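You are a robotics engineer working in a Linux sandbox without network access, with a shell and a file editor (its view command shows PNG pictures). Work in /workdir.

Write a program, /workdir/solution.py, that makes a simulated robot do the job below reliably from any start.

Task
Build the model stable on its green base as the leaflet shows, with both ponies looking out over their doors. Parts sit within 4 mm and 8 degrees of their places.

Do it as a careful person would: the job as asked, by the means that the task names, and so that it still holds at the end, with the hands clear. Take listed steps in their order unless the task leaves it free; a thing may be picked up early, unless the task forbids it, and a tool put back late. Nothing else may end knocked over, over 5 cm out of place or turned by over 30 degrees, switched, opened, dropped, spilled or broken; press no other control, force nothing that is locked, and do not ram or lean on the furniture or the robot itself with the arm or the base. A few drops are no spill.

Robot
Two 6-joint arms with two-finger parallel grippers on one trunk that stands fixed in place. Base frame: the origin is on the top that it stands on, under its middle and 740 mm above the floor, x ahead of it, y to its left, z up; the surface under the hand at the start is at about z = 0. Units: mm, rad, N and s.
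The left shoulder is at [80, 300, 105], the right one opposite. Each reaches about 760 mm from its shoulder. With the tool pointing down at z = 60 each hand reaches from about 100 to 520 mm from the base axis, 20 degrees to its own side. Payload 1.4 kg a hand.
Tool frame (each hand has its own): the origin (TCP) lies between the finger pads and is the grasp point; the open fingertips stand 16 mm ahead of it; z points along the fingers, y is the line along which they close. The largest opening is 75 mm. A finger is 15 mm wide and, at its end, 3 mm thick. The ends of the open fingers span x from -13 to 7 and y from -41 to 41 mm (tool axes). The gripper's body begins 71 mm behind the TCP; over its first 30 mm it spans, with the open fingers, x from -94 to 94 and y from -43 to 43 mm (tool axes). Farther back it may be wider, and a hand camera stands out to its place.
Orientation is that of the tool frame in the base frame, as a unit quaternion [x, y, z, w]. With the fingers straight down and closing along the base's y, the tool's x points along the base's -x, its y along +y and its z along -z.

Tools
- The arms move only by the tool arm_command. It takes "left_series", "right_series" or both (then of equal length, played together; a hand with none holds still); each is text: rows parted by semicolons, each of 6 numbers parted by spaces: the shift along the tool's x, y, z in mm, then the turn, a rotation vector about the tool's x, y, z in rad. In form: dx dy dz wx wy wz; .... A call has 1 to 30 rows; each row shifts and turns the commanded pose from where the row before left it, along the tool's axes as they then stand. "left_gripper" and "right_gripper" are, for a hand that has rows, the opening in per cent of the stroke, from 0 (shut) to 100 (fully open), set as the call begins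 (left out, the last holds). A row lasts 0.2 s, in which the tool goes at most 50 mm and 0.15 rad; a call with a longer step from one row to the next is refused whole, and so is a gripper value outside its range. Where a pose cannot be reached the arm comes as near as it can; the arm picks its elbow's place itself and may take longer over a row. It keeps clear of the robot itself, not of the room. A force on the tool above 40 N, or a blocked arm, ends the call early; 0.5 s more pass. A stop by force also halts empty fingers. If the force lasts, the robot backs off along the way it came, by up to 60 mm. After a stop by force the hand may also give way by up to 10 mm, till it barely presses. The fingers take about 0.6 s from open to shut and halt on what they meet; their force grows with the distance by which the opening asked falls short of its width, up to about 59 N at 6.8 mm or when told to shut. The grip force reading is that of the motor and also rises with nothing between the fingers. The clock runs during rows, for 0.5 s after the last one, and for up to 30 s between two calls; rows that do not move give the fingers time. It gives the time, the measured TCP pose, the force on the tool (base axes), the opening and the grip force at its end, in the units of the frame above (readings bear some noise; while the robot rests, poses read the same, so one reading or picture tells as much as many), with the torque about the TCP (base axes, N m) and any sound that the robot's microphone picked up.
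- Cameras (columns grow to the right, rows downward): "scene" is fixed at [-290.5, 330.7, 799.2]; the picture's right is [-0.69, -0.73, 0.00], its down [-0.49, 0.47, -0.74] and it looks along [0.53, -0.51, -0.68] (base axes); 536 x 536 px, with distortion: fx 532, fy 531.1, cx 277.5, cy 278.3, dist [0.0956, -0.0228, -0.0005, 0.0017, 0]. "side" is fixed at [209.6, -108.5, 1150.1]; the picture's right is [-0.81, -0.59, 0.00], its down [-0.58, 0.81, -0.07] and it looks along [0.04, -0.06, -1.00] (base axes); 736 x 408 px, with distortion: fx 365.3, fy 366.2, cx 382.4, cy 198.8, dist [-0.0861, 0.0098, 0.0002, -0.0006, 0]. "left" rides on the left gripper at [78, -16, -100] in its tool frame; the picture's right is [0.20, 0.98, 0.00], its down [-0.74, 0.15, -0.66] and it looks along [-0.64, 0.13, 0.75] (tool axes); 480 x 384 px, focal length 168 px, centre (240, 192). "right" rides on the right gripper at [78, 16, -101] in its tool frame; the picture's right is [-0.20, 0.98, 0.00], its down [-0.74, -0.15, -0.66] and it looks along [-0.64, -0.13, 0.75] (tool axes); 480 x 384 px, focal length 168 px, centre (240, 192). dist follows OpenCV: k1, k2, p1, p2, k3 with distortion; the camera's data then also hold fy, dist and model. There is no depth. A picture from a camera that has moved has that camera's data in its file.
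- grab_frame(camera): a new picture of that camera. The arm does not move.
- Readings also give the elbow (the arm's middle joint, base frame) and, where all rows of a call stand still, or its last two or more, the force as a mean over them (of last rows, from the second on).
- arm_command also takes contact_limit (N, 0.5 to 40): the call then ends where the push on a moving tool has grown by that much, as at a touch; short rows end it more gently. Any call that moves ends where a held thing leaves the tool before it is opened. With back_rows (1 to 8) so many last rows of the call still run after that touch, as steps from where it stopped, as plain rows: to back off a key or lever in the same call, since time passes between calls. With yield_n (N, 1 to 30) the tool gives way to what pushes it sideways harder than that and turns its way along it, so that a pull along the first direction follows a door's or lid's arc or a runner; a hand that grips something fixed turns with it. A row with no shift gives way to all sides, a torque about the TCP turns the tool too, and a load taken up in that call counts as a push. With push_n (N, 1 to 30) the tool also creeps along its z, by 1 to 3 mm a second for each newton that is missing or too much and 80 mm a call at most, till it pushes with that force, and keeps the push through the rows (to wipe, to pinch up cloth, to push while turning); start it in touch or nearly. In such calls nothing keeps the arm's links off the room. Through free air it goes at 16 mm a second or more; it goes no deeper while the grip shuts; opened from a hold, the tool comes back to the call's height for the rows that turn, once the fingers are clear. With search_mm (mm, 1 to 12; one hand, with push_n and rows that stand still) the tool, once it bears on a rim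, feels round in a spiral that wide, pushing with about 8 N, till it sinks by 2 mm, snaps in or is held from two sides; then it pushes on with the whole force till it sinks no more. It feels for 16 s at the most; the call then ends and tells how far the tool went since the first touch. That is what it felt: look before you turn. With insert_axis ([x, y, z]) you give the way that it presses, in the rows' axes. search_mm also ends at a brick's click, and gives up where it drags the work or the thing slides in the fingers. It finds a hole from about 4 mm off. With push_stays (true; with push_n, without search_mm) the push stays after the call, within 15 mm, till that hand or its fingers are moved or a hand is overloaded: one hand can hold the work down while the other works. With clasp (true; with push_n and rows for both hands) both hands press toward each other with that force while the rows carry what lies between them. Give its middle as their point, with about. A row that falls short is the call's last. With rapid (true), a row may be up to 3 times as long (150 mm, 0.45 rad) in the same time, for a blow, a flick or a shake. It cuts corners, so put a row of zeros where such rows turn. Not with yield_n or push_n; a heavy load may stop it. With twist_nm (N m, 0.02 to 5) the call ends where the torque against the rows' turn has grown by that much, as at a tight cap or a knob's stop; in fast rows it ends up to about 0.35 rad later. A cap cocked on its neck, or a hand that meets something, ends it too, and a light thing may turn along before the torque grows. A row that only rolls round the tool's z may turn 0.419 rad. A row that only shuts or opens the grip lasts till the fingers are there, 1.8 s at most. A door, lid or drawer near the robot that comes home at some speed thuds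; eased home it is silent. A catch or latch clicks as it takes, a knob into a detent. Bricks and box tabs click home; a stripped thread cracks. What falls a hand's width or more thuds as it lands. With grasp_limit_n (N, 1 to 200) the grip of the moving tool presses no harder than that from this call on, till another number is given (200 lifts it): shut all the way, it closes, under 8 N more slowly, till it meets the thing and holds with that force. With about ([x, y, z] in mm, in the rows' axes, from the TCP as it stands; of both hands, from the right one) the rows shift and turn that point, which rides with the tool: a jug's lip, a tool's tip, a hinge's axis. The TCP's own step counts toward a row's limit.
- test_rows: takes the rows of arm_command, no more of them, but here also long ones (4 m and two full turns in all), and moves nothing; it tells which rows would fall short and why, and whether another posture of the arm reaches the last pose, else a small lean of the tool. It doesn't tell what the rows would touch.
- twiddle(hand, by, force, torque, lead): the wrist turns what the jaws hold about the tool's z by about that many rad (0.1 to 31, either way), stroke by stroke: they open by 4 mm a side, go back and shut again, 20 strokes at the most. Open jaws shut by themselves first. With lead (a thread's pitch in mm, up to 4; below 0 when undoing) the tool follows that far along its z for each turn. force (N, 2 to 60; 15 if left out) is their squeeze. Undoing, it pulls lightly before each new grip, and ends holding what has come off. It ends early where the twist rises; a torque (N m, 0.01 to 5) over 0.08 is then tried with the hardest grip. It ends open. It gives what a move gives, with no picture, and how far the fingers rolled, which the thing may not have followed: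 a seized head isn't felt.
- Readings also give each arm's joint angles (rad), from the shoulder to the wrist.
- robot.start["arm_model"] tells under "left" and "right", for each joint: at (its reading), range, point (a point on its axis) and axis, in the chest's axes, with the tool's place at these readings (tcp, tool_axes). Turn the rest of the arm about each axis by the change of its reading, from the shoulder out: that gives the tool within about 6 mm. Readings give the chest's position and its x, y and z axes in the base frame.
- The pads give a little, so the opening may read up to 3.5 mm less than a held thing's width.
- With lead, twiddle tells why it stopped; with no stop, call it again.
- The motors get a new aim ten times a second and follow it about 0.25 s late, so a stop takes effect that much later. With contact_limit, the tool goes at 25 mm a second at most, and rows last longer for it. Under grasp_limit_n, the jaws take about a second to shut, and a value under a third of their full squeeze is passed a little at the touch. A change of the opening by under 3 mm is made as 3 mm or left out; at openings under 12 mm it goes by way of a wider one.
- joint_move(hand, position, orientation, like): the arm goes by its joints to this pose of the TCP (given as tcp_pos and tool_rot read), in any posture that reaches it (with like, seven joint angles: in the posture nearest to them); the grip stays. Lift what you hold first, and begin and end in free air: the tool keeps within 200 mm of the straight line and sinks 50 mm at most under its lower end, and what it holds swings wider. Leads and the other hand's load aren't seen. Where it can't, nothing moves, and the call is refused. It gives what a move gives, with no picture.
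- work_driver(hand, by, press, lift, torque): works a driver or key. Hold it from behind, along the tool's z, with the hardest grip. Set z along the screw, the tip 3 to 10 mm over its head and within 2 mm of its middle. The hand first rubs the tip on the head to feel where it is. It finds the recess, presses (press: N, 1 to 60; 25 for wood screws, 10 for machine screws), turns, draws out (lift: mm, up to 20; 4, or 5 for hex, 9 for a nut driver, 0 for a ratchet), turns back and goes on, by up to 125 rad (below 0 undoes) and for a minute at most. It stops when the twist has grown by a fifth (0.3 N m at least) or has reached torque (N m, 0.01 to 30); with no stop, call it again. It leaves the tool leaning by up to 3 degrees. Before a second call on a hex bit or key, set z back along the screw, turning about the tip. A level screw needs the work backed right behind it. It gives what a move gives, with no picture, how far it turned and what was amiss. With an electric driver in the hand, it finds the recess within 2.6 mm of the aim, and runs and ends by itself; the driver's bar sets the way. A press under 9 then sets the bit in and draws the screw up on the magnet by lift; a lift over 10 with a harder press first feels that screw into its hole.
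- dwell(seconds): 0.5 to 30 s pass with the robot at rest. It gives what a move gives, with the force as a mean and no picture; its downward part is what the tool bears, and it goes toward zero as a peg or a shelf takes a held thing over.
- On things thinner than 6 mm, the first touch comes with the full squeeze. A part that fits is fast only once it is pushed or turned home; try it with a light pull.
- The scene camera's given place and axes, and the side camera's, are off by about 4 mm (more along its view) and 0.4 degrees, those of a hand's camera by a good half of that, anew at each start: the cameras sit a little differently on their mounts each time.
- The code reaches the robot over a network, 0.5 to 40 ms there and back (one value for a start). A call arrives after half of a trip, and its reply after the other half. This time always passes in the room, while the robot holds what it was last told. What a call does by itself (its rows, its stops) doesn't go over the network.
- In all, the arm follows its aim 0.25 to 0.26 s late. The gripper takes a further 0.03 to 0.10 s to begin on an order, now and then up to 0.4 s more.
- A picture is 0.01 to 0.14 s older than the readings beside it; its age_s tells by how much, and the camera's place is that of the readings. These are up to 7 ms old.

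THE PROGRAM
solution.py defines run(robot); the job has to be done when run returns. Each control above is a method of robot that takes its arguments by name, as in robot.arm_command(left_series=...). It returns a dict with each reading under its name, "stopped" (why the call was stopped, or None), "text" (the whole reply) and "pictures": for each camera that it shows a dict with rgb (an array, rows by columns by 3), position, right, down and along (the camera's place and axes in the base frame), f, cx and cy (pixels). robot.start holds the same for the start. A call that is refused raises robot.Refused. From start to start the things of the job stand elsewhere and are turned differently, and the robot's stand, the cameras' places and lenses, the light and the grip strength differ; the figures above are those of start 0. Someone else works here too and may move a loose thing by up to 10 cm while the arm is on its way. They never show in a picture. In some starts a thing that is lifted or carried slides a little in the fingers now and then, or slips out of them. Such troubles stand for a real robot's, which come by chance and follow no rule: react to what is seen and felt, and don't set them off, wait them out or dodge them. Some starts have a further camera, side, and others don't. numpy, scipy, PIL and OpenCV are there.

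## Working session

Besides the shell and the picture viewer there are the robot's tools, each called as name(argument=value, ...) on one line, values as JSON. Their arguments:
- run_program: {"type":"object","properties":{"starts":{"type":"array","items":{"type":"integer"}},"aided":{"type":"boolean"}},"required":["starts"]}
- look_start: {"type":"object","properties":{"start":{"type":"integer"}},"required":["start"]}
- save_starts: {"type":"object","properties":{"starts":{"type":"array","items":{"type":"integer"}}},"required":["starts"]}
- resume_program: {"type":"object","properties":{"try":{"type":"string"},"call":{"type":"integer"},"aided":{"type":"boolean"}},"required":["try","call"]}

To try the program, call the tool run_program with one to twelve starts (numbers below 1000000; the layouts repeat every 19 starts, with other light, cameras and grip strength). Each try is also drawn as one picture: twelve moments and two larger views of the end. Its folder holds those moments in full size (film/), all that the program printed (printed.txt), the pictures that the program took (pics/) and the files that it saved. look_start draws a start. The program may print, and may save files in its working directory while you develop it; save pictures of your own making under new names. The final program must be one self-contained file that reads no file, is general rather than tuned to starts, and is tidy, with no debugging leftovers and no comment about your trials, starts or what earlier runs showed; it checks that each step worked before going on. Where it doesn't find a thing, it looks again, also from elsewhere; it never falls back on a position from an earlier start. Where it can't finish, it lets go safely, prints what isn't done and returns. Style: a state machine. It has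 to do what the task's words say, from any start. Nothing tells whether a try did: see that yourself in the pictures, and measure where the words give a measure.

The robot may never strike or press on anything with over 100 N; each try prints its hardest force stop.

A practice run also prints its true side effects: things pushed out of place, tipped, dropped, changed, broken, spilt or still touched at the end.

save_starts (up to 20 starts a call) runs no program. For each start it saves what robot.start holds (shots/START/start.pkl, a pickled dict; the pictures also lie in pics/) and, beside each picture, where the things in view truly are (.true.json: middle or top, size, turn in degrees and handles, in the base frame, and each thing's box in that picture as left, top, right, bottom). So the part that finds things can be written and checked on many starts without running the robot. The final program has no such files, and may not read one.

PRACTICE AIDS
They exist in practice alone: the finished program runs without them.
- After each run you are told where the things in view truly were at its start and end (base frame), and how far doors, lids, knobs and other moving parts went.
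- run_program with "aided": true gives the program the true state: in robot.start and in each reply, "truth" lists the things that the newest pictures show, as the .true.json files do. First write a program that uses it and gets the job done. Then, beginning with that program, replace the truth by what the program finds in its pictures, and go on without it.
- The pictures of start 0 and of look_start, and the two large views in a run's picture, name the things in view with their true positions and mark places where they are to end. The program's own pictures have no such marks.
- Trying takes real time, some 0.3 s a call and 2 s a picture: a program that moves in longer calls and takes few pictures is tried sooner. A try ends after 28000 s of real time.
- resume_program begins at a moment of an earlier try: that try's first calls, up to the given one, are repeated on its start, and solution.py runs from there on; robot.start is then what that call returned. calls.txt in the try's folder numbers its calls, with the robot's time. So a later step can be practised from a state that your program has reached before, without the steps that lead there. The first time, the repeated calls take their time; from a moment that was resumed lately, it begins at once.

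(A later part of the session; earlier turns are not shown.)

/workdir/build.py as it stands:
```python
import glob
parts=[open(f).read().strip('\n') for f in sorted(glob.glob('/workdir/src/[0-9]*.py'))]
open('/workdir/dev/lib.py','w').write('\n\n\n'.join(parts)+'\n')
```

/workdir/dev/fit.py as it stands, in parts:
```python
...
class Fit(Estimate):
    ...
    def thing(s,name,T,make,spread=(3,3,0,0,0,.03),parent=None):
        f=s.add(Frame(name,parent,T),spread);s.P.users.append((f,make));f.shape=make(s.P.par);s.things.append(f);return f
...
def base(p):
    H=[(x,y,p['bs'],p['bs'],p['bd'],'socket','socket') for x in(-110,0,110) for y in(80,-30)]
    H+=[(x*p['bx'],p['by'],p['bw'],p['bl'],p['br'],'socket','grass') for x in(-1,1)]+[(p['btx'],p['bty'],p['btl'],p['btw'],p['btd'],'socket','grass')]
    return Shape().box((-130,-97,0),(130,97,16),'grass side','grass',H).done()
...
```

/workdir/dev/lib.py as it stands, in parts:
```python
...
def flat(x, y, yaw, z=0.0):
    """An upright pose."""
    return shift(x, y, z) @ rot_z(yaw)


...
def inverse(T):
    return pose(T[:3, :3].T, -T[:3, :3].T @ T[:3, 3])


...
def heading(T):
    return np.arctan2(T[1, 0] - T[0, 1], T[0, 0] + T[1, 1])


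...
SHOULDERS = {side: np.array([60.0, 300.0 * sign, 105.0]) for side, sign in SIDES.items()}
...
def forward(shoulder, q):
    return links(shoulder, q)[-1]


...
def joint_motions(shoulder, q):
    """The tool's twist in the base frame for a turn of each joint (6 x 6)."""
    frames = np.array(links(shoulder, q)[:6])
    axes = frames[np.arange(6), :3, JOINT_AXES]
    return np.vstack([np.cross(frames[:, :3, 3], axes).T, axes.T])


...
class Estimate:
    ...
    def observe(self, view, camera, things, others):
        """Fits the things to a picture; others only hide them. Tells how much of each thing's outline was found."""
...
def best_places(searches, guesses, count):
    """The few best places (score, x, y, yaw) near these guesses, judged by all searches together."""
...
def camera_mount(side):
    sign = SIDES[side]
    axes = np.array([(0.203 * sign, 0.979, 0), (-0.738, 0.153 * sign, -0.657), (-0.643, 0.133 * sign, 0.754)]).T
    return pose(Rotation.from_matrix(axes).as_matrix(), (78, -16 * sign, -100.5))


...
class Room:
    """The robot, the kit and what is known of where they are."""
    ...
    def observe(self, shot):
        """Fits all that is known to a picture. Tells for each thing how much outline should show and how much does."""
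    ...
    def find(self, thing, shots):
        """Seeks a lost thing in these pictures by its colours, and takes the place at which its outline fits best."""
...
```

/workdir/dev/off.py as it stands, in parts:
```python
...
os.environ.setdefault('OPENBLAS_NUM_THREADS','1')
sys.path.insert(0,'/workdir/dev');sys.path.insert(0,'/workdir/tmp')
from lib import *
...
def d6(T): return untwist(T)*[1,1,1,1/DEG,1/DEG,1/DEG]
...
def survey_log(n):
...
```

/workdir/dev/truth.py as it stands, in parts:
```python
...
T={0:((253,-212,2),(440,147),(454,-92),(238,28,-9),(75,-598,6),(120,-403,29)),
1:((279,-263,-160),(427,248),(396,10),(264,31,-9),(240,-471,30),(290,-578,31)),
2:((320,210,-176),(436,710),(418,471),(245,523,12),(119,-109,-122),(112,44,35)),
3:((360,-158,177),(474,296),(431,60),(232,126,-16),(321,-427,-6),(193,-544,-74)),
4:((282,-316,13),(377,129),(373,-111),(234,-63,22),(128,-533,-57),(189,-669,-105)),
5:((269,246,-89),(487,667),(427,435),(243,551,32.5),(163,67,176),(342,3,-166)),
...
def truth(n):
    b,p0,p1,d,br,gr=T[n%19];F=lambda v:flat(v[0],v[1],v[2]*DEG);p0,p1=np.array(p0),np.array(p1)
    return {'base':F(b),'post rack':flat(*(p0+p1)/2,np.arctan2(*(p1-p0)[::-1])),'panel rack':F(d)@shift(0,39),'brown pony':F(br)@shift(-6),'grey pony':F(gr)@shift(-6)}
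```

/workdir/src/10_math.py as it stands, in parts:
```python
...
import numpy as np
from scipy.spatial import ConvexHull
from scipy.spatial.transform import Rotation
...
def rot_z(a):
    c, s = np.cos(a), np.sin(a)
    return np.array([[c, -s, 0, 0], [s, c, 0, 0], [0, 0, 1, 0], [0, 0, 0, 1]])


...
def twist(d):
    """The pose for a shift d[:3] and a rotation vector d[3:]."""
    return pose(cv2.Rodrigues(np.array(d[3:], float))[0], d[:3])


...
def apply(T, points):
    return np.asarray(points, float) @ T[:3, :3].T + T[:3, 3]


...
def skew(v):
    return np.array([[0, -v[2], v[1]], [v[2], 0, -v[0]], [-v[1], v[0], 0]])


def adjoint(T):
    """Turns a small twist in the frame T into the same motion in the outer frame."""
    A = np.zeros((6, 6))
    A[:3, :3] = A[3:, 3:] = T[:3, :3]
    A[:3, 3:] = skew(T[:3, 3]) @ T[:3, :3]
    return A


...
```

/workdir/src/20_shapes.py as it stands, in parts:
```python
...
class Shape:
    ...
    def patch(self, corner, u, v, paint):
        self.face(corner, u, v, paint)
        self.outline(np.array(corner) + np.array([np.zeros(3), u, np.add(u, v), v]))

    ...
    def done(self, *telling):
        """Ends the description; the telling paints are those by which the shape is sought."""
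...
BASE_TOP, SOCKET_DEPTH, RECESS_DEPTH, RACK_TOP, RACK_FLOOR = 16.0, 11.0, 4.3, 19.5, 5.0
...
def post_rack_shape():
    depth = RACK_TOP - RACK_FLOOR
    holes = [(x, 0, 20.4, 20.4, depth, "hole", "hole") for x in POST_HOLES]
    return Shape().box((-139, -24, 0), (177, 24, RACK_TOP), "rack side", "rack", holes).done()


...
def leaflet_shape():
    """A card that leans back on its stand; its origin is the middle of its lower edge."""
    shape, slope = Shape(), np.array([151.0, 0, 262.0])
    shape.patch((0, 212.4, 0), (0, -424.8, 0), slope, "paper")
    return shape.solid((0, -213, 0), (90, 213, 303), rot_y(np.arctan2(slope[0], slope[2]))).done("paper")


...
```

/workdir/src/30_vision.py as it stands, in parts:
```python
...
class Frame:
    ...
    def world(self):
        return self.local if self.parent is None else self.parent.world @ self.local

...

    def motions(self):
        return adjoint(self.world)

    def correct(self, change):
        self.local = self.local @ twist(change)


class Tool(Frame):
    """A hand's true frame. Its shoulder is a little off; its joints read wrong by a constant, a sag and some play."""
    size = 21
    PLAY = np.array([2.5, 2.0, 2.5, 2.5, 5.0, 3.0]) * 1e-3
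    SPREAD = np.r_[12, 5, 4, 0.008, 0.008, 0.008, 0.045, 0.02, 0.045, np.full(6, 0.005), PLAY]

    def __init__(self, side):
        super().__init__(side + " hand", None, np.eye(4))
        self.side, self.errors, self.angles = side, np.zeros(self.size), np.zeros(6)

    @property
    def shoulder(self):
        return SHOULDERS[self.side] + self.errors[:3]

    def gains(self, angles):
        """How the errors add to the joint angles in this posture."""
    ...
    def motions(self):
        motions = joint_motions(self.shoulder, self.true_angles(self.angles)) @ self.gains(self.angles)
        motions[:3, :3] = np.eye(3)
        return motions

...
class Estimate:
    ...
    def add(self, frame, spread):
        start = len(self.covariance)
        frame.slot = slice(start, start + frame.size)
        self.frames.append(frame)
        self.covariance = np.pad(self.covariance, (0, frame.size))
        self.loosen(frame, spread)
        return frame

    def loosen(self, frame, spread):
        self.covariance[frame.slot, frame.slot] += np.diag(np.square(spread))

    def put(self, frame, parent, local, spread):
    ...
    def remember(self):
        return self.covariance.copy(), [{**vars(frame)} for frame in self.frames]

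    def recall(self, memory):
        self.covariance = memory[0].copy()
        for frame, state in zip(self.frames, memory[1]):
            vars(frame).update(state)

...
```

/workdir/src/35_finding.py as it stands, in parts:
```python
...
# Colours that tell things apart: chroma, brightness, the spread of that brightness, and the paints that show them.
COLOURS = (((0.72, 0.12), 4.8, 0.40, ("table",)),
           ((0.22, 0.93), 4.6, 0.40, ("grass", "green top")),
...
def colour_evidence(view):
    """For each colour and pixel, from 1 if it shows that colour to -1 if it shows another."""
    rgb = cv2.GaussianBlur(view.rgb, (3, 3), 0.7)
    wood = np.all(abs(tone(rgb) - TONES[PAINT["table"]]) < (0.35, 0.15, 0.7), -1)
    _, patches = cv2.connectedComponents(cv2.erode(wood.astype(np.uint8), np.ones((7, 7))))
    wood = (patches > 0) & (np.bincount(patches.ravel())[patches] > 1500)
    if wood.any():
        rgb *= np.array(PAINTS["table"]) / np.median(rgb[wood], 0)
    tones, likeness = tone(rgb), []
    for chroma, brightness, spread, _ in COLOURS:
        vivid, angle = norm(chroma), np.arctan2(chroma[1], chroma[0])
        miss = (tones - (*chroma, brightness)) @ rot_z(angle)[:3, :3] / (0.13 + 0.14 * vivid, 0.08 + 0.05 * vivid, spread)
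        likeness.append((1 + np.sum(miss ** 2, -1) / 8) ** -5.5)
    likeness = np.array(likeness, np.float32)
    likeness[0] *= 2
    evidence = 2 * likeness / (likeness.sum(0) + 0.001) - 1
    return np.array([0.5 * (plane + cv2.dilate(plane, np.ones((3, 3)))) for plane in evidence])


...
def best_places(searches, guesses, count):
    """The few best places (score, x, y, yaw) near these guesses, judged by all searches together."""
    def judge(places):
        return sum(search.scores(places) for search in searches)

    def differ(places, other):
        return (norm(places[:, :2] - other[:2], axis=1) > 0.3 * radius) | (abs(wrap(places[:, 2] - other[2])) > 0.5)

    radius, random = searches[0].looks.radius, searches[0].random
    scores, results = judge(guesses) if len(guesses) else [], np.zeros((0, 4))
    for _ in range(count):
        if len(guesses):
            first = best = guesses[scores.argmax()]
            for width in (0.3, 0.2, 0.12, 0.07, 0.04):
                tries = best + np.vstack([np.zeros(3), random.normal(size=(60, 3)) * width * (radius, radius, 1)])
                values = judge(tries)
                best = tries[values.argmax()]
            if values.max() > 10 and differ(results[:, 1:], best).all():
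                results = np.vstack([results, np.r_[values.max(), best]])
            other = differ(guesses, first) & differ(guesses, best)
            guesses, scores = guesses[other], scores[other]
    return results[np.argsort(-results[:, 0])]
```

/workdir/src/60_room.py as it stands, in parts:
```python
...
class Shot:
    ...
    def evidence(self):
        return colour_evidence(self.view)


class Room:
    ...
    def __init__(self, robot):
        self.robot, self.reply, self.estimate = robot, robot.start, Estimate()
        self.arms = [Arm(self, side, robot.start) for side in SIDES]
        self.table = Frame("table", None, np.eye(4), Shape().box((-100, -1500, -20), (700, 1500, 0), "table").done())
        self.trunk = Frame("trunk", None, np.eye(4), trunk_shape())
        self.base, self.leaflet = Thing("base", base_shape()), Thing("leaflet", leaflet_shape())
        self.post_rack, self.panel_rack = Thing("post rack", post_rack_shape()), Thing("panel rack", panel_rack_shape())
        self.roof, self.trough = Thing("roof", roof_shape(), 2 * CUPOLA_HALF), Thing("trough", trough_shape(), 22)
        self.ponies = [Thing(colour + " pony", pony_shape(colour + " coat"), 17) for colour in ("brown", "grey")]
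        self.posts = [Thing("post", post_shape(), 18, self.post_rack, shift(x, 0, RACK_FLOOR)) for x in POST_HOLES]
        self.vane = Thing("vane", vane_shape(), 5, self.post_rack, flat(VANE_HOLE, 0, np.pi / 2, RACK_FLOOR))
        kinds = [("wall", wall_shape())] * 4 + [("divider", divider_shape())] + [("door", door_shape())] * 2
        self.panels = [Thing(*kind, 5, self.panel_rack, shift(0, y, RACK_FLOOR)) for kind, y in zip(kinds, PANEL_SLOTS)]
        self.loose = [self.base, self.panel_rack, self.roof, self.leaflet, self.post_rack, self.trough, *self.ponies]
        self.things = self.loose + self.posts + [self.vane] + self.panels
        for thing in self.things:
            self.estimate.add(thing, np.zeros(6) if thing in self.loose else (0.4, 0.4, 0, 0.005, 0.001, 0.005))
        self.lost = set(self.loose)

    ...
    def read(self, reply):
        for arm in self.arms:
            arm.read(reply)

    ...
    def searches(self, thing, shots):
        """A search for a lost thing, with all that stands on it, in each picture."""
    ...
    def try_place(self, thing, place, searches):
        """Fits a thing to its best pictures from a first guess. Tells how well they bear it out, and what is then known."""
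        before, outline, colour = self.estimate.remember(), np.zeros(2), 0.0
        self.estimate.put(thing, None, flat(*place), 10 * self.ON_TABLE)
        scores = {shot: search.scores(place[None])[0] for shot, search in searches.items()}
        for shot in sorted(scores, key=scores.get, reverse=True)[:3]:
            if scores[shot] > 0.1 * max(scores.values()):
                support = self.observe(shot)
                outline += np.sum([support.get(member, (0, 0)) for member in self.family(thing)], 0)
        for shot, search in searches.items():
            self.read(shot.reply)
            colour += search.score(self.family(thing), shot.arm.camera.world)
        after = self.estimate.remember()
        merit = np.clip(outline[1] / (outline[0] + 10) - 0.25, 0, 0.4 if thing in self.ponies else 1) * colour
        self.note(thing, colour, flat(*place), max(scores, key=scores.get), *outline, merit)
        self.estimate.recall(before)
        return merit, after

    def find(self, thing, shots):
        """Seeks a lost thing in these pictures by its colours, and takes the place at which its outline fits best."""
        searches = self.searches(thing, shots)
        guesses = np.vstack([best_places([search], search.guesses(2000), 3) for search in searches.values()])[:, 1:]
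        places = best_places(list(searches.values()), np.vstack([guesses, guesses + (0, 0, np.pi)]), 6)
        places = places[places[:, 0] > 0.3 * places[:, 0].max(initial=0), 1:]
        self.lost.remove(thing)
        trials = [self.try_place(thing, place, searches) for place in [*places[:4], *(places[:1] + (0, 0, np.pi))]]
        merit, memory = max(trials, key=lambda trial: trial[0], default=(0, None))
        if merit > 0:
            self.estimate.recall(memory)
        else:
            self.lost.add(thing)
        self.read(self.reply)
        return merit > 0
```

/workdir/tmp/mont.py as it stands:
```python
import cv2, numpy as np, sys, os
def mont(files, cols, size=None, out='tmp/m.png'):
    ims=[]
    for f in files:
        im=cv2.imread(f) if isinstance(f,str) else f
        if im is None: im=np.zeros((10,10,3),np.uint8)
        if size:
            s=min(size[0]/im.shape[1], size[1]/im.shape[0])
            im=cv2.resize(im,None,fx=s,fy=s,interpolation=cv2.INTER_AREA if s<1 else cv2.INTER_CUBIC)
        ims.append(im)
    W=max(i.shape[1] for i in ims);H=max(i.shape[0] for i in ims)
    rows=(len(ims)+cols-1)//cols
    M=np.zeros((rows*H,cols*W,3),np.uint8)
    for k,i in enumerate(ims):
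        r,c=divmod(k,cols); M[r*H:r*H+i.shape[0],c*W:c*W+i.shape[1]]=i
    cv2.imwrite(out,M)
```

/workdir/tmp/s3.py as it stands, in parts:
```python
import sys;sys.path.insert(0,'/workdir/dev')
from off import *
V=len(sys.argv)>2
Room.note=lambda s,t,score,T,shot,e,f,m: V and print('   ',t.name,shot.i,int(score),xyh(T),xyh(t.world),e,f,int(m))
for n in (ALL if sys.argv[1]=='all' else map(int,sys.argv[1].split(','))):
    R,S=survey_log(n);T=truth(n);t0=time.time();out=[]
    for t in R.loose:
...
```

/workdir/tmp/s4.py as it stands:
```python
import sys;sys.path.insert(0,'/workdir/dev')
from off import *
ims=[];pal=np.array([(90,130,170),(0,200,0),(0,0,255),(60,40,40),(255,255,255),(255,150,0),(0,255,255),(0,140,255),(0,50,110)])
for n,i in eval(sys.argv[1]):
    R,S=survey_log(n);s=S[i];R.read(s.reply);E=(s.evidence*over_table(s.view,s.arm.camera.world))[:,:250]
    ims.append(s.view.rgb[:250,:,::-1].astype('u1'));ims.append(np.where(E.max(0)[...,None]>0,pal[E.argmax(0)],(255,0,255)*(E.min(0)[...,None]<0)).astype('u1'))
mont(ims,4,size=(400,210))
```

```bash
cd /workdir; python - <<'E'
p='src/30_vision.py';s=open(p).read()
s=s.replace('''    """A hand's true frame. Its shoulder is a little off; its joints read wrong by a constant, a sag and some play."""''','''    """A hand's true frame. Its joints read wrong by a constant, a sag and some play, and its shoulder is a little off."""''')
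s=s.replace('''SPREAD = np.r_[12, 5, 4, 0.008''','''SPREAD = np.r_[3, 3, 3, 0.008''')
s=s.replace('''np.full(6, 0.005), PLAY]
''','''np.full(6, 0.005), PLAY]
    # The constant errors turn a hand that points down in mid-reach, but hardly shift its fingertips.
    SHIFTS = np.hstack([np.eye(3), -joint_motions(np.zeros(3), (0, 0.44, 1.29, 1.42, 0, 0))[:3], np.zeros((3, 12))])
''')
s=s.replace("return SHOULDERS[self.side] + self.errors[:3]","return SHOULDERS[self.side] + self.SHIFTS @ self.errors")
s=s.replace('''        motions[:3, :3] = np.eye(3)
''','''        motions[:3] += self.SHIFTS
''')
open(p,'w').write(s)
p='src/60_room.py';s=open(p).read()
a=s.index("        trials = [self.try_place");b=s.index("        self.read(self.reply)\n        return merit > 0")
s=s[:a]+'''        trials = [self.try_place(thing, place, searches) for place in places[:4]]
        if trials:
            trials.append(self.try_place(thing, max(trials, key=lambda trial: trial[0])[1] + (0, 0, np.pi), searches))
        merit, _, memory = max(trials, key=lambda trial: trial[0], default=(0, None, None))
        if merit > 0:
            self.estimate.recall(memory)
        else:
            self.lost.add(thing)
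'''+s[b:]
s=s.replace('''        after = self.estimate.remember()
''','''        place, after = np.array([*thing.world[:2, 3], heading(thing.world)]), self.estimate.remember()
''').replace("return merit, after","return merit, place, after")
s=s.replace("before, outline, colour = self","p0=place;before, outline, colour = self").replace("flat(*place), max(scores","flat(*p0), max(scores")
open(p,'w').write(s)
E
python build.py; (python tmp/s3.py 8,5 v > tmp/o1.txt & python tmp/s3.py 2,17 v > tmp/o2.txt; wait); cat tmp/o1.txt tmp/o2.txt | grep -v "^    \(base\|panel\|roof\|trough\)"
```

```text
    leaflet 5 9395 [525.7 214.9  -3.3] [524.7 214.9  -1.5] 254.0 177.0 3950
    leaflet 5 6385 [621.9  84.4  35.1] [626.6  78.2  32.7] 132.0 7.0 0
    leaflet 0 0 [524.7 214.9 178.5] [524.7 214.9 178.5] 0.0 0.0 0
    post rack 1 6877 [334.9 549.7 -85.1] [336.4 548.5 -86.4] 1174.0 996.0 4065
    post rack 1 2865 [334.1 550.5  94.7] [336.2 548.5  93.6] 1307.0 1045.0 1557
    post rack 1 2701 [336.4 548.5  93.6] [336.4 548.3  93.6] 803.0 608.0 1344
    brown pony 6 2354 [ 338.1  -13.4 -132.2] [ 338.8  -13.7 -134.6] 124.0 73.0 694
    brown pony 1 1832 [337.8 -13.1  45. ] [338.8 -13.8  45.2] 122.0 62.0 402
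    brown pony 10 356 [ 153.7 -753.5  169.8] [ 146.2 -752.1  175. ] 67.0 45.0 119
    brown pony 10 379 [ 155.9 -747.1   -3.3] [ 155.6 -752.    -1.5] 66.0 49.0 149
    brown pony 1 1831 [338.8 -13.7  45.4] [338.9 -13.8  45.2] 122.0 63.0 416
    grey pony 0 1572 [ 86.8 102.7  -6.3] [ 88.9 101.   -4. ] 93.0 50.0 370
    grey pony 0 2183 [ 87.  103.2 178.2] [ 88.8 101.3 176.3] 116.0 68.0 632
    grey pony 0 1007 [ 78.1 104.6 -19.7] [ 72.2 104.6 -10.9] 88.0 35.0 107
    grey pony 0 640 [ 88.8 101.3  -3.7] [ 96.4 100.6  -3.3] 95.0 50.0 144
8 ..........xx.. 24s [] [[524, 203, -2], [417, -164, 3], [117, -52, 18]]
    leaflet 10 25608 [  90.1 -576.2 -179. ] [  89.2 -576.3 -179.6] 225.0 176.0 12776
    leaflet 10 9884 [ -40.5 -278.9 -123.1] [ -40.5 -278.9 -123.1] 199.0 7.0 0
    leaflet 5 9305 [519.  502.9  16.6] [517.2 501.7  12.1] 174.0 40.0 0
    leaflet 0 -173683 [  89.2 -576.3    0.4] [  89.2 -576.3    0.4] 0.0 0.0 0
    post rack 5 7595 [ 467.5  563.3 -101.4] [ 457.8  554.9 -104.2] 875.0 638.0 3576
    post rack 5 3190 [587.8 401.4  48.1] [593.2 413.9  54.2] 374.0 28.0 0
    post rack 5 4270 [466.7 561.9  76.3] [457.9 554.9  75.7] 878.0 594.0 1789
    post rack 0 -3871 [568.  328.3 154.1] [553.4 333.  149.8] 690.0 59.0 0
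    post rack 5 4137 [457.8 554.9  75.8] [457.3 554.5  75.8] 876.0 581.0 1679
    brown pony 0 2640 [169.6  68.5 170.4] [170.1  68.3 176.2] 126.0 71.0 718
    brown pony 0 1928 [169.6  67.2  -2.5] [170.   68.2  -3.8] 123.0 71.0 547
    brown pony 9 961 [ 300.6 -696.8  -15.7] [ 301.3 -698.6  -12.6] 60.0 32.0 199
    brown pony 9 894 [ 292.6 -695.1   -5.5] [ 298.9 -696.8   -0.9] 66.0 48.0 341
    brown pony 0 1909 [170.1  68.3  -3.8] [170.3  68.3  -3.5] 123.0 71.0 541
    grey pony 1 2198 [ 350.3    4.8 -164.2] [ 350.1    4.3 -165.1] 119.0 75.0 728
    grey pony 1 1703 [347.7   5.8  19.1] [350.1   4.2  14.8] 92.0 63.0 626
    grey pony 1 1693 [350.1   4.3  14.9] [350.2   4.2  14.5] 113.0 72.0 567
5 .............. 24s [] [[90, -577, -180], [519, -46, 75], [220, -195, -64]]
    leaflet 10 27435 [  87.6 -480.3 -179.7] [  89.8 -481.  -179.9] 206.0 128.0 9399
    leaflet 10 23000 [  87.4 -687.1 -178.2] [  91.  -687.2 -179.8] 252.0 149.0 7330
    leaflet 10 -150990 [ -20.6 -463.8  -23.6] [ -20.6 -463.8  -23.6] 160.0 8.0 0
    leaflet 5 9754 [541.2 167.3   1.6] [547.5 167.5   0.2] 158.0 110.0 3948
    leaflet 1 -307776 [  89.8 -481.     0.1] [  89.8 -481.     0.1] 0.0 0.0 0
    post rack 5 6308 [426.8 581.5 -93.4] [428.3 580.9 -94.4] 1042.0 760.0 2980
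    post rack 5 3630 [596.1 246.6  28. ] [598.9 247.2  21.8] 493.0 25.0 0
    post rack 9 3157 [  81.7 -801.9   95. ] [  81.7 -801.9   95. ] 336.0 65.0 0
    post rack 5 3042 [433.  586.4  86. ] [428.8 581.1  85.7] 1127.0 775.0 1313
    post rack 5 2525 [428.3 580.9  85.6] [428.5 580.8  85.6] 1015.0 690.0 1068
    brown pony 7 1981 [ 121.1 -114.5 -119.1] [ 123.5 -115.2 -120.4] 115.0 89.0 792
    brown pony 9 691 [ 303.6 -704.2  140.1] [ 299.6 -704.4  138. ] 57.0 21.0 43
    brown pony 0 1475 [ 123.3 -118.9   64.8] [ 122.4 -117.7   59.8] 120.0 95.0 590
    brown pony 10 685 [ 280.1 -697.6  178.1] [ 286.7 -703.8  177.3] 65.0 47.0 258
    brown pony 7 1543 [ 123.5 -115.2   59.6] [ 123.5 -115.2   59.4] 119.0 91.0 617
    grey pony 0 2098 [106.1  26.9  35.3] [108.9  29.2  35.6] 107.0 62.0 587
    grey pony 0 1698 [ 109.3   30.4 -132.1] [ 109.    29.6 -143.1] 105.0 75.0 679
    grey pony 9 556 [  71.6 -710.9 -150.8] [  71.6 -710.9 -150.8] 26.0 2.0 0
    grey pony 0 2098 [109.   29.6  36.9] [109.   29.3  35.7] 107.0 65.0 641
2 ...........x.. 23s ['grey pony [  -4.9  -10.1 -178.2]'] [[90, -484, -180], [360, -69, -91], [155, -233, -39]]
    leaflet 5 24332 [497.7 248.7   3.9] [509.3 243.1  -0.8] 256.0 244.0 16237
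    leaflet 6 16815 [485.5 308.3 -23.3] [510.  294.   -0.8] 234.0 181.0 8269
    leaflet 6 10719 [575.9 133.7  36.7] [573.6 134.2  31.7] 179.0 10.0 0
    leaflet 10 8945 [  39.8 -593.6 -177. ] [  40.3 -605.2  179.9] 213.0 153.0 3900
    leaflet 0 0 [509.3 243.1 179.2] [509.3 243.1 179.2] 0.0 0.0 0
    post rack 1 4858 [420.8 566.  -81.9] [416.7 559.3 -83.8] 1147.0 955.0 2795
    post rack 10 6745 [  34.7 -516.7   93.9] [  34.7 -516.7   93.9] 759.0 96.0 0
    post rack 10 6948 [  35.  -557.4   91. ] [  35.  -557.4   91. ] 873.0 110.0 0
    post rack 5 -274 [434.1 521.3 -76.2] [422.5 511.7 -83.8] 1024.0 822.0 -149
    post rack 5 695 [416.7 559.3  96.2] [416.4 559.4  96.3] 739.0 585.0 369
    brown pony 0 3345 [161.4 -14.7 -12.1] [166.2 -15.  -11.8] 128.0 78.0 1054
    brown pony 7 2582 [166.3 -12.2 167. ] [167.  -11.6 168.3] 110.0 82.0 1032
    brown pony 0 2604 [166.2 -15.  168.2] [166.4 -15.  168.4] 132.0 82.0 852
    grey pony 0 1721 [ 99.3  87.9 -82. ] [100.8  85.4 -83.1] 90.0 54.0 499
    grey pony 0 1594 [ 98.4  83.5 100.5] [100.9  85.1  97.1] 86.0 56.0 531
    grey pony 0 1714 [100.9  85.1 -82.9] [101.   85.2 -82.7] 92.0 59.0 563
17 ..........xx.. 24s [] [[509, 244, -1], [344, -174, -97], [45, -116, -165]]
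```

```bash
cd /workdir; python - <<'E'
p='src/60_room.py';s=open(p).read()
s=s.replace('''        places = best_places(list(searches.values()), np.vstack([guesses, guesses + (0, 0, np.pi)]), 6)
''','''        guesses = np.vstack([guesses, guesses + (0, 0, np.pi)])
        if thing is self.leaflet:
            guesses = guesses[np.cos(guesses[:, 2]) > 0.5]
        places = best_places(list(searches.values()), guesses, 6)
''')
s=s.replace("0.4 if thing in self.ponies else 1","0.2 if thing in self.ponies else 1")
open(p,'w').write(s)
E
python build.py; (python tmp/s3.py 0,1,2,3,4,5,6,7,8 > tmp/o1.txt & python tmp/s3.py 9,10,11,12,13,14,16,17,18 > tmp/o2.txt; wait); cat tmp/o1.txt tmp/o2.txt
```

```text
0 ..xxx......... 23s ['grey pony LOST'] [[539, -283, 0], [367, -523, 83], [189, -661, 169]]
1 ...xx......... 24s ['post rack [-11.    6.4   1.3]'] [[515, -223, 11], [493, -611, -111], [80, -498, -108]]
2 ..........xx.. 21s ['post rack LOST'] [[548, 209, 0], [361, -68, -91], [156, -232, -39]]
3 ...xx......... 23s [] [[546, -133, -2], [564, -504, 149], [265, -521, -158]]
4 ..xxx......... 22s [] [[549, -209, 10], [536, -611, -146], [260, -526, -102]]
5 ..........xx.. 20s ['post rack LOST'] [[543, 263, -2], [519, -46, 75], [219, -195, -64]]
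6 ...xx......... 24s [] [[547, -190, -6], [532, -615, -60], [440, -341, -116]]
7 ..xxx......... 25s [] [[563, -231, 2], [392, -631, 3], [322, -502, 97]]
8 ..........xx.. 23s [] [[524, 203, -2], [417, -164, 3], [117, -52, 18]]
9 ..xxx......... 22s ['base [ -1.2 -14.4   0.5]', 'panel rack [ 4.7 14.8 -0.2]', 'post rack [-12.8   7.    0.1]'] [[565, -322, -4], [420, -521, 96], [303, -717, 161]]
10 ...xx......... 23s [] [[554, -200, 3], [555, -638, -72], [88, -659, -104]]
11 ..xxx......... 24s ['leaflet LOST'] [[0, 0, 0], [451, -614, 35], [238, -650, -43]]
12 ..xxx......... 24s [] [[553, -272, 1], [553, -613, -166], [296, -453, -103]]
13 ..xxx......... 20s ['base [-15.8   0.1   0.5]', 'panel rack [ 1.8 16.9  0.2]', 'post rack [-16.6   0.9  -0.1]', 'brown pony [-13.5   5.6  -0.1]', 'grey pony [-13.5   4.4   0.5]'] [[554, -183, 4], [551, -563, -41], [356, -629, 104]]
14 ..........xx.. 20s ['post rack LOST'] [[536, 268, 4], [526, -157, 47], [272, 7, -177]]
16 ...xx........x 23s [] [[524, -74, 9], [467, -614, -83], [172, -599, 170]]
17 ..........xx.. 22s [] [[509, 244, -1], [344, -174, -97], [45, -116, 15]]
18 ..........xx.. 24s ['leaflet LOST', 'grey pony [-532.2   16.6 -150.4]'] [[0, 0, 0], [380, -182, 1], [362, -13, 145]]
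```

```bash
cd /workdir; python - <<'E'
p='src/30_vision.py';s=open(p).read()
s=s.replace('''    def motions(self):
        return adjoint(self.world)

    def correct(self, change):
        self.local = self.local @ twist(change)
''','''    def motions(self):
        """Its twist in the base frame for each of its errors, which are twists in its parent's frame."""
        return np.eye(6) if self.parent is None else adjoint(self.parent.world)

    def root(self, spread):
        """The errors that go with standard deviations along its own axes."""
        return adjoint(self.local) * spread

    def correct(self, change):
        self.local = expm(np.block([[skew(change[3:]), change[:3, None]], [np.zeros(4)]])) @ self.local
''')
s=s.replace('''    def correct(self, change):
        self.errors =''','''    def root(self, spread):
        return np.diag(spread)

    def correct(self, change):
        self.errors =''')
s=s.replace('''        self.covariance[frame.slot, frame.slot] += np.diag(np.square(spread))
''','''        root = frame.root(spread)
        self.covariance[frame.slot, frame.slot] += root @ root.T
''')
open(p,'w').write(s)
p='src/10_math.py';s=open(p).read()
s=s.replace("from scipy.spatial import","from scipy.linalg import expm\nfrom scipy.spatial import")
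open(p,'w').write(s)
p='src/35_finding.py';s=open(p).read()
s=s.replace('''            for width in (0.3, 0.2, 0.12, 0.07, 0.04):
                tries = best + np.vstack([np.zeros(3), random.normal(size=(60, 3)) * width * (radius, radius, 1)])
''','''            for width in (0.5, 0.5, 0.4, 0.4, 0.3, 0.2, 0.1):
                steps = random.normal(size=(50, 3)) * width * (radius, radius, 0.6) * 0.05 ** random.random((50, 3))
                tries = np.vstack([best, best + apply(rot_z(best[2]), steps)])
''')
open(p,'w').write(s)
p='src/20_shapes.py';s=open(p).read()
s=s.replace('''    shape.patch((0, 212.4, 0), (0, -424.8, 0), slope, "paper")
''','''    shape.patch((0, 212.4, 0), (0, -424.8, 0), 0.4 * slope, "paper")
    shape.patch((0, 212.4, 0) + 0.4 * slope, (0, -424.8, 0), 0.6 * slope, "unknown")
''')
open(p,'w').write(s)
E
python build.py; (python tmp/s3.py 0,1,2,3,4,5,6,7,8 > tmp/o1.txt & python tmp/s3.py 9,10,11,12,13,14,16,17,18 > tmp/o2.txt; wait); cat tmp/o1.txt tmp/o2.txt
```

```text
0 ..xxx......... 23s ['grey pony LOST'] [[539, -282, 0], [367, -523, -97], [190, -660, -11]]
1 ...xx......... 24s [] [[516, -221, 11], [500, -609, -111], [85, -501, -108]]
2 ..........xx.. 22s ['post rack LOST'] [[548, 209, 0], [360, -69, 89], [155, -232, -39]]
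3 ...xx......... 22s [] [[546, -132, -2], [565, -502, 149], [266, -520, -158]]
4 ..xxx......... 24s [] [[534, -127, 10], [536, -612, 34], [259, -527, -102]]
5 ..........xx.. 20s ['post rack LOST'] [[554, 509, -2], [519, -47, -105], [219, -195, -64]]
6 ...xx......... 25s [] [[547, -191, -6], [532, -617, -60], [440, -343, 65]]
7 ...xx......... 24s [] [[564, -228, 3], [394, -629, -177], [325, -500, -83]]
8 ..........xx.. 24s [] [[524, 184, -2], [417, -165, -177], [117, -52, -162]]
9 ..xxx.....x... 23s ['base [ -0.6 -13.9   0.5]', 'panel rack [ 4.  14.4 -0.2]', 'post rack [-12.7   6.4   0.2]', 'brown pony [13.1 -3.3 -0.1]'] [[562, -363, -4], [419, -522, 96], [303, -718, 161]]
10 ...xx......... 23s [] [[558, -230, 2], [556, -642, -72], [89, -660, 76]]
11 ..xxx......... 23s ['brown pony [  4.6  -1.6 179.5]'] [[567, -180, -4], [452, -612, 35], [238, -649, 138]]
12 ..xxx......... 23s [] [[553, -251, 1], [553, -611, 14], [297, -452, 77]]
13 ..xxx......... 23s ['base [-14.9   1.7   0.6]', 'panel rack [ 3.  15.7  0.3]', 'post rack [-15.7   2.    0. ]', 'brown pony [-11.7   7.2   0. ]', 'grey pony [-11.8   5.9   0.6]'] [[555, -184, 4], [553, -563, 139], [358, -630, -76]]
14 ..........xx.. 22s ['post rack LOST'] [[535, 267, 4], [526, -157, -134], [272, 6, -176]]
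16 ..xxxx........ 23s [] [[541, -200, 10], [469, -615, 98], [174, -603, 171]]
17 ..........xx.. 23s [] [[512, 295, -1], [345, -173, -97], [46, -115, -165]]
18 ..........xx.. 23s [] [[464, 256, -5], [381, -181, 1], [361, -11, -35]]
```

```bash
cd /workdir; cat > tmp/s5.py <<'E'
import sys;sys.path.insert(0,'/workdir/dev')
from off import *
Room.note=lambda *a:0
n=13;R,S=survey_log(n);T=truth(n)
def st(l): print(l,[(a.tool.errors[:3].round(0).tolist(),(a.tool.errors[3:9]*1e3).round().astype(int).tolist(),d6(inverse(camera_mount(a.side))@a.camera.local)) for a in R.arms],R.base.world[:2,3]-T['base'][:2,3])
for t in R.loose[:5]:
    R.find(t,S);st(t.name)
    if t is R.panel_rack:
        for s in S: R.observe(s);st(s.i)
E
python tmp/s5.py
```

```text
base [([0.0, 0.0, 0.0], [0, 0, 0, 0, 0, 0], array([0., 0., 0., 0., 0., 0.])), ([1.0, -0.0, 15.0], [0, -2, -2, 46, 6, -38], array([-1.5, -0. , -1.9,  0.2,  0. ,  0. ]))] [ 2.1 13.5]
panel rack [([-0.0, -2.0, -9.0], [4, -11, -1, -28, -5, -42], array([-0.5,  1.2,  2.7, -0.5, -0.1, -0.2])), ([0.0, 2.0, 15.0], [-3, -1, -3, 48, 9, -39], array([-1.4, -0.1, -1.7,  0.2, -0. ,  0.1]))] [ 1.9 15.1]
0 [([-0.0, -2.0, -11.0], [4, -12, -1, -29, -7, -41], array([-0.5,  1.3,  2. , -0.6, -0.1, -0.3])), ([0.0, 2.0, 15.0], [-3, -1, -3, 48, 9, -39], array([-1.4, -0.1, -1.7,  0.2, -0. ,  0.1]))] [ 1.9 15.2]
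1 [([-0.0, -1.0, -14.0], [1, -3, 1, -45, -9, -49], array([-0.5,  1.5,  2. , -0.5, -0.1, -0.3])), ([0.0, 1.0, 15.0], [0, -1, -3, 48, 9, -39], array([-1.4, -0.1, -1.8,  0.2, -0. ,  0.1]))] [ 1.9 15.2]
2 [([-0.0, -1.0, -14.0], [1, -3, 1, -45, -9, -49], array([-0.5,  1.5,  2. , -0.5, -0.1, -0.3])), ([0.0, 1.0, 15.0], [0, -1, -3, 48, 9, -39], array([-1.4, -0.1, -1.8,  0.2, -0. ,  0.1]))] [ 1.9 15.2]
3 [([-0.0, -1.0, -14.0], [1, -3, 1, -45, -9, -49], array([-0.5,  1.5,  2. , -0.5, -0.1, -0.3])), ([0.0, 1.0, 15.0], [0, -1, -3, 48, 9, -39], array([-1.4, -0.1, -1.8,  0.2, -0. ,  0.1]))] [ 1.9 15.2]
4 [([-0.0, -1.0, -14.0], [1, -3, 1, -45, -9, -49], array([-0.5,  1.5,  2. , -0.5, -0.1, -0.3])), ([0.0, 1.0, 15.0], [0, -1, -3, 48, 9, -39], array([-1.4, -0.1, -1.8,  0.2, -0. ,  0.1]))] [ 1.9 15.2]
5 [([-0.0, -1.0, -14.0], [1, -3, 1, -45, -9, -49], array([-0.5,  1.5,  2. , -0.5, -0.1, -0.3])), ([0.0, 1.0, 15.0], [0, -1, -3, 48, 9, -39], array([-1.4, -0.1, -1.8,  0.2, -0. ,  0.1]))] [ 1.9 15.2]
6 [([-0.0, -1.0, -14.0], [0, -3, -1, -43, -9, -50], array([-0.5,  1.5,  2. , -0.5, -0.1, -0.3])), ([0.0, 1.0, 15.0], [0, -1, -2, 48, 9, -40], array([-1.4, -0.1, -1.7,  0.2, -0. ,  0.1]))] [ 2.  15.6]
7 [([-0.0, -1.0, -14.0], [-1, -3, -1, -43, -9, -51], array([-0.5,  1.5,  2. , -0.5, -0.1, -0.3])), ([0.0, 1.0, 16.0], [1, -1, -3, 48, 10, -39], array([-1.4, -0.1, -1.7,  0.2, -0. ,  0.1]))] [ 2.1 15.6]
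8 [([-0.0, -1.0, -15.0], [-1, -3, -1, -44, -9, -51], array([-0.5,  1.5,  2. , -0.5, -0.1, -0.3])), ([0.0, 1.0, 16.0], [1, -1, -2, 48, 10, -40], array([-1.4, -0.2, -1.5,  0.1, -0. ,  0.1]))] [ 2.2 15.6]
9 [([-0.0, -1.0, -15.0], [-1, -3, -1, -44, -9, -50], array([-0.5,  1.5,  2. , -0.5, -0.1, -0.3])), ([0.0, 1.0, 16.0], [1, -1, -2, 49, 8, -39], array([-1.4, -0.3, -1.4,  0.1,  0. ,  0.1]))] [ 2.1 15.3]
10 [([-0.0, -1.0, -15.0], [0, -3, -1, -44, -9, -50], array([-0.5,  1.5,  2. , -0.5, -0.1, -0.3])), ([0.0, 1.0, 17.0], [1, -1, -2, 50, 8, -39], array([-1.5, -0.4, -1.3,  0.1,  0. ,  0.1]))] [ 2.2 15.2]
11 [([-0.0, -1.0, -15.0], [0, -3, -1, -44, -9, -50], array([-0.5,  1.5,  2. , -0.5, -0.1, -0.3])), ([0.0, 1.0, 17.0], [1, -1, -2, 50, 8, -39], array([-1.5, -0.4, -1.3,  0.1,  0. ,  0.1]))] [ 2.2 15.2]
12 [([-0.0, -1.0, -15.0], [0, -3, -1, -44, -9, -50], array([-0.5,  1.5,  2. , -0.5, -0.1, -0.3])), ([0.0, 1.0, 17.0], [1, -1, -2, 50, 7, -39], array([-1.4, -0.4, -1.3,  0.1,  0. ,  0.1]))] [ 2.2 15.1]
13 [([-0.0, -1.0, -15.0], [-1, -3, -1, -44, -9, -50], array([-0.5,  1.5,  2. , -0.5, -0.1, -0.3])), ([0.0, 1.0, 17.0], [1, -1, -2, 50, 8, -39], array([-1.4, -0.4, -1.3,  0.1,  0. ,  0.1]))] [ 2.2 15.1]
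roof [([0.0, -2.0, -15.0], [1, -3, -1, -44, -9, -50], array([-0.6,  1.5,  2.1, -0.5, -0.1, -0.3])), ([2.0, 1.0, 18.0], [4, -1, 0, 49, 7, -37], array([-1.5, -0.5, -1.2,  0. ,  0. ,  0.1]))] [ 4.  14.7]
leaflet [([0.0, -2.0, -15.0], [1, -3, -1, -44, -9, -50], array([-0.6,  1.5,  2.1, -0.5, -0.1, -0.3])), ([2.0, 0.0, 18.0], [3, -1, 0, 50, 8, -38], array([-1.4, -0.5, -1.1,  0. ,  0. ,  0.1]))] [ 3.8 14.3]
post rack [([0.0, -2.0, -16.0], [-2, 0, -1, -49, -10, -54], array([-0.6,  1.7,  1.9, -0.4, -0. , -0.3])), ([2.0, 0.0, 18.0], [5, -1, 0, 50, 8, -38], array([-1.4, -0.5, -1.1,  0. ,  0. ,  0.1]))] [ 3.8 14.5]
```

```bash
cd /workdir; python - <<'E'
p='src/30_vision.py';s=open(p).read()
s=s.replace('''    SHIFTS = np.hstack([np.eye(3), -joint_motions(np.zeros(3), (0, 0.44, 1.29, 1.42, 0, 0))[:3], np.zeros((3, 12))])
''','''    SHIFTS = np.hstack([np.eye(3), -joint_motions((-338, 0, -20), (0, 0.44, 1.29, 1.42, 0, 0))[:3], np.zeros((3, 12))])
''')
open(p,'w').write(s)
E
python build.py; python -c "
import sys;sys.path.insert(0,'dev')
from off import *
print(forward((-338,0,-20),(0, 0.44, 1.29, 1.42, 0, 0))[:3,3],Tool.SHIFTS[:,:9])"; (python tmp/s3.py 0,1,2,3,4,5,6,7,8 > tmp/o1.txt & python tmp/s3.py 9,10,11,12,13,14,16,17,18 > tmp/o2.txt; wait); cat tmp/o1.txt tmp/o2.txt
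```

```text
[-0.2  0.  -0.7] [[   1.     0.     0.    -0.   -20.   218.9  239.3   -0.     0. ]
 [   0.     1.     0.  -338.    -0.    -0.    -0.   165.6  -43.8]
 [   0.     0.     1.     0.   318.   205.6  -45.9   -0.    -0. ]]
0 ..xxxx........ 24s ['post rack [38.9 -7.2  1.4]'] [[537, -228, 2], [375, -507, -95], [202, -649, 170]]
1 ...xx......... 24s [] [[516, -223, 11], [499, -611, -110], [85, -504, 73]]
2 ..........xx.. 20s ['post rack LOST'] [[548, 181, 0], [359, -59, 89], [153, -222, 141]]
3 ...xx......... 23s [] [[547, -98, -2], [564, -510, -31], [264, -528, 22]]
4 ..xxx......... 22s [] [[543, -180, 11], [537, -612, 34], [260, -528, -102]]
5 ..........xx.. 20s ['post rack LOST'] [[548, 350, -3], [519, -49, -105], [219, -197, -64]]
6 ...xx......... 24s [] [[547, -193, -6], [532, -618, 120], [440, -344, 65]]
7 ...xx......... 24s [] [[563, -199, 2], [393, -633, 2], [324, -504, -83]]
8 ..........xx.. 23s [] [[524, 187, -2], [417, -161, 3], [117, -48, 18]]
9 ..xxx......... 25s [] [[564, -339, -4], [418, -537, -84], [300, -732, -20]]
10 ...xx......... 23s [] [[558, -226, 2], [555, -638, 108], [88, -656, 75]]
11 ..xxx......... 23s [] [[568, -185, -4], [452, -616, -145], [238, -654, -42]]
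12 ..xxx......... 23s [] [[552, -260, 1], [552, -619, 14], [296, -459, 77]]
13 ..xxx......... 21s [] [[554, -198, 4], [552, -577, -41], [357, -644, -76]]
14 ..........xx.. 22s ['post rack LOST'] [[539, 221, 4], [526, -152, -134], [271, 11, 4]]
16 ...xx......... 23s [] [[542, -206, 9], [469, -621, 97], [173, -608, -9]]
17 ..........xx.. 23s [] [[510, 246, -1], [345, -172, -97], [46, -114, -165]]
18 ..........xx.. 23s [] [[464, 258, -5], [380, -179, -179], [361, -9, -35]]
```

```bash
cd /workdir; python - <<'E'
p='src/35_finding.py';s=open(p).read()
s=s.replace('''0.40, ("table",)),''','''0.40, ("table", "rack", "rack side")),''')
s=s.replace('''    evidence = 2 * likeness / (likeness.sum(0) + 0.001) - 1
''','''    evidence = 2 * likeness / (likeness.sum(0) + 0.001) - 1
    evidence[0] = np.minimum(evidence[0], 0)  # Wood is everywhere, so it speaks for nothing.
''')
open(p,'w').write(s)
p='src/20_shapes.py';s=open(p).read()
s=s.replace('''(177, 24, RACK_TOP), "rack side", "rack", holes).done()''','''(177, 24, RACK_TOP), "rack side", "rack", holes).done("rack", "rack side")''')
open(p,'w').write(s)
p='src/60_room.py';s=open(p).read()
s=s.replace("self.roof, self.leaflet, self.post_rack,","self.roof, self.post_rack, self.leaflet,")
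open(p,'w').write(s)
E
python build.py; (python tmp/s3.py 0,1,2,3,4,5,6,7,8 > tmp/o1.txt & python tmp/s3.py 9,10,11,12,13,14,16,17,18 > tmp/o2.txt; wait); cat tmp/o1.txt tmp/o2.txt
```

```text
0 ..xxxx........ 23s ['post rack [133.2  -4.2   1.8]', 'brown pony [11.9 -6.6  2.3]', 'grey pony LOST'] [[540, -258, 2], [376, -506, -95], [203, -650, -9]]
1 ...xx......... 24s [] [[517, -223, 12], [501, -611, -110], [86, -504, -107]]
2 ..........xx.. 25s [] [[547, 218, 0], [359, -59, 89], [154, -222, -39]]
3 ...xx......... 25s [] [[545, -139, -2], [563, -511, -31], [264, -528, -159]]
4 ..xxx......... 26s [] [[543, -180, 11], [537, -612, 34], [260, -528, -102]]
5 ..........xx.. 24s [] [[556, 507, -3], [519, -49, -105], [219, -196, 116]]
6 ...xx......... 24s [] [[547, -193, -6], [532, -618, 120], [440, -345, 65]]
7 ...xx......... 24s [] [[561, -165, 3], [394, -632, 3], [324, -504, -82]]
8 ..........xx.. 23s [] [[523, 188, -2], [416, -161, 3], [117, -48, 18]]
9 ..xxx.....x... 24s [] [[560, -408, -4], [419, -537, -84], [302, -732, 160]]
10 ...xx......... 24s [] [[558, -225, 2], [556, -637, 108], [88, -656, -105]]
11 ..xxx......... 25s ['brown pony [   1.    -2.3 -179.9]'] [[568, -184, -4], [452, -616, -145], [239, -653, -42]]
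12 ..xxx......... 26s [] [[552, -260, 1], [552, -619, 14], [296, -459, 77]]
13 ..xxx......... 25s [] [[551, -151, 4], [551, -579, -42], [356, -645, -76]]
14 ..........xx.. 25s [] [[536, 272, 4], [526, -152, -134], [272, 11, 3]]
16 ...xx......... 24s [] [[536, -167, 9], [469, -621, 97], [173, -607, 171]]
17 ..........xx.. 22s [] [[510, 222, -1], [344, -173, -97], [45, -115, 15]]
18 ..........xx.. 23s [] [[464, 258, -5], [380, -179, -179], [361, -10, 145]]
```

```bash
cd /workdir; (python tmp/s3.py 5,7 v > tmp/o1.txt & python tmp/s3.py 0 v > tmp/o2.txt; wait); grep -h "leaflet" tmp/o1.txt; grep -h "rack" tmp/o2.txt; python tmp/s4.py "[(5,5),(5,6),(7,13),(7,12),(0,0),(0,6),(0,13),(0,5)]"
```

```text
    leaflet 5 4684 [532.5 328.5  -1.2] [545.8 327.3  -2.7] 172.0 127.0 2097
    leaflet 5 5503 [569.6 493.1 -15.7] [556.5 505.9  -2.8] 100.0 94.0 3327
    leaflet 5 5356 [566.1 313.9  11.2] [552.6 343.    0.6] 188.0 72.0 608
    leaflet 5 -527 [489.6 479.4  10. ] [493.8 476.1   6.1] 102.0 2.0 0
    leaflet 0 0 [556.5 505.9 177.2] [556.5 505.9 177.2] 0.0 0.0 0
    leaflet 12 5380 [561.6 -79.3 -37.9] [562.5 -80.6 -33.3] 127.0 11.0 0
    leaflet 12 1600 [ 540.6 -164.5  -13.7] [ 560.4 -164.4    2.4] 185.0 122.0 601
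    leaflet 12 -756 [ 562.5 -315.    15.7] [ 568.2 -315.     2.6] 198.0 143.0 -330
    leaflet 0 0 [ 560.4 -164.4 -177.6] [ 560.4 -164.4 -177.6] 0.0 0.0 0
    panel rack 1 14534 [248.2  47.1 -14.4] [239.9  61.4 -11.8] 2080.0 1787.0 8793
    panel rack 2 -32037 [239.9  61.4 168.2] [239.9  61.4 168.2] 0.0 0.0 0
    post rack 12 968 [ 585.5 -479.5  -42.4] [ 582.  -474.9  -44.5] 383.0 19.0 0
    post rack 9 935 [  57.3 -850.1  115.8] [  57.3 -850.1  115.8] 569.0 15.0 0
    post rack 8 605 [462.2 -96.5 -83.7] [ 452.1 -105.3  -84.8] 723.0 261.0 64
    post rack 12 -3404 [ 452.1 -105.3   95.2] [ 451.5 -107.1   95.1] 491.0 192.0 -453
0 ..xxxx........ 23s ['post rack [133.2  -4.2   1.8]', 'brown pony [11.9 -6.6  2.3]', 'grey pony LOST'] [[540, -258, 2], [376, -506, -95], [203, -650, -9]]
```

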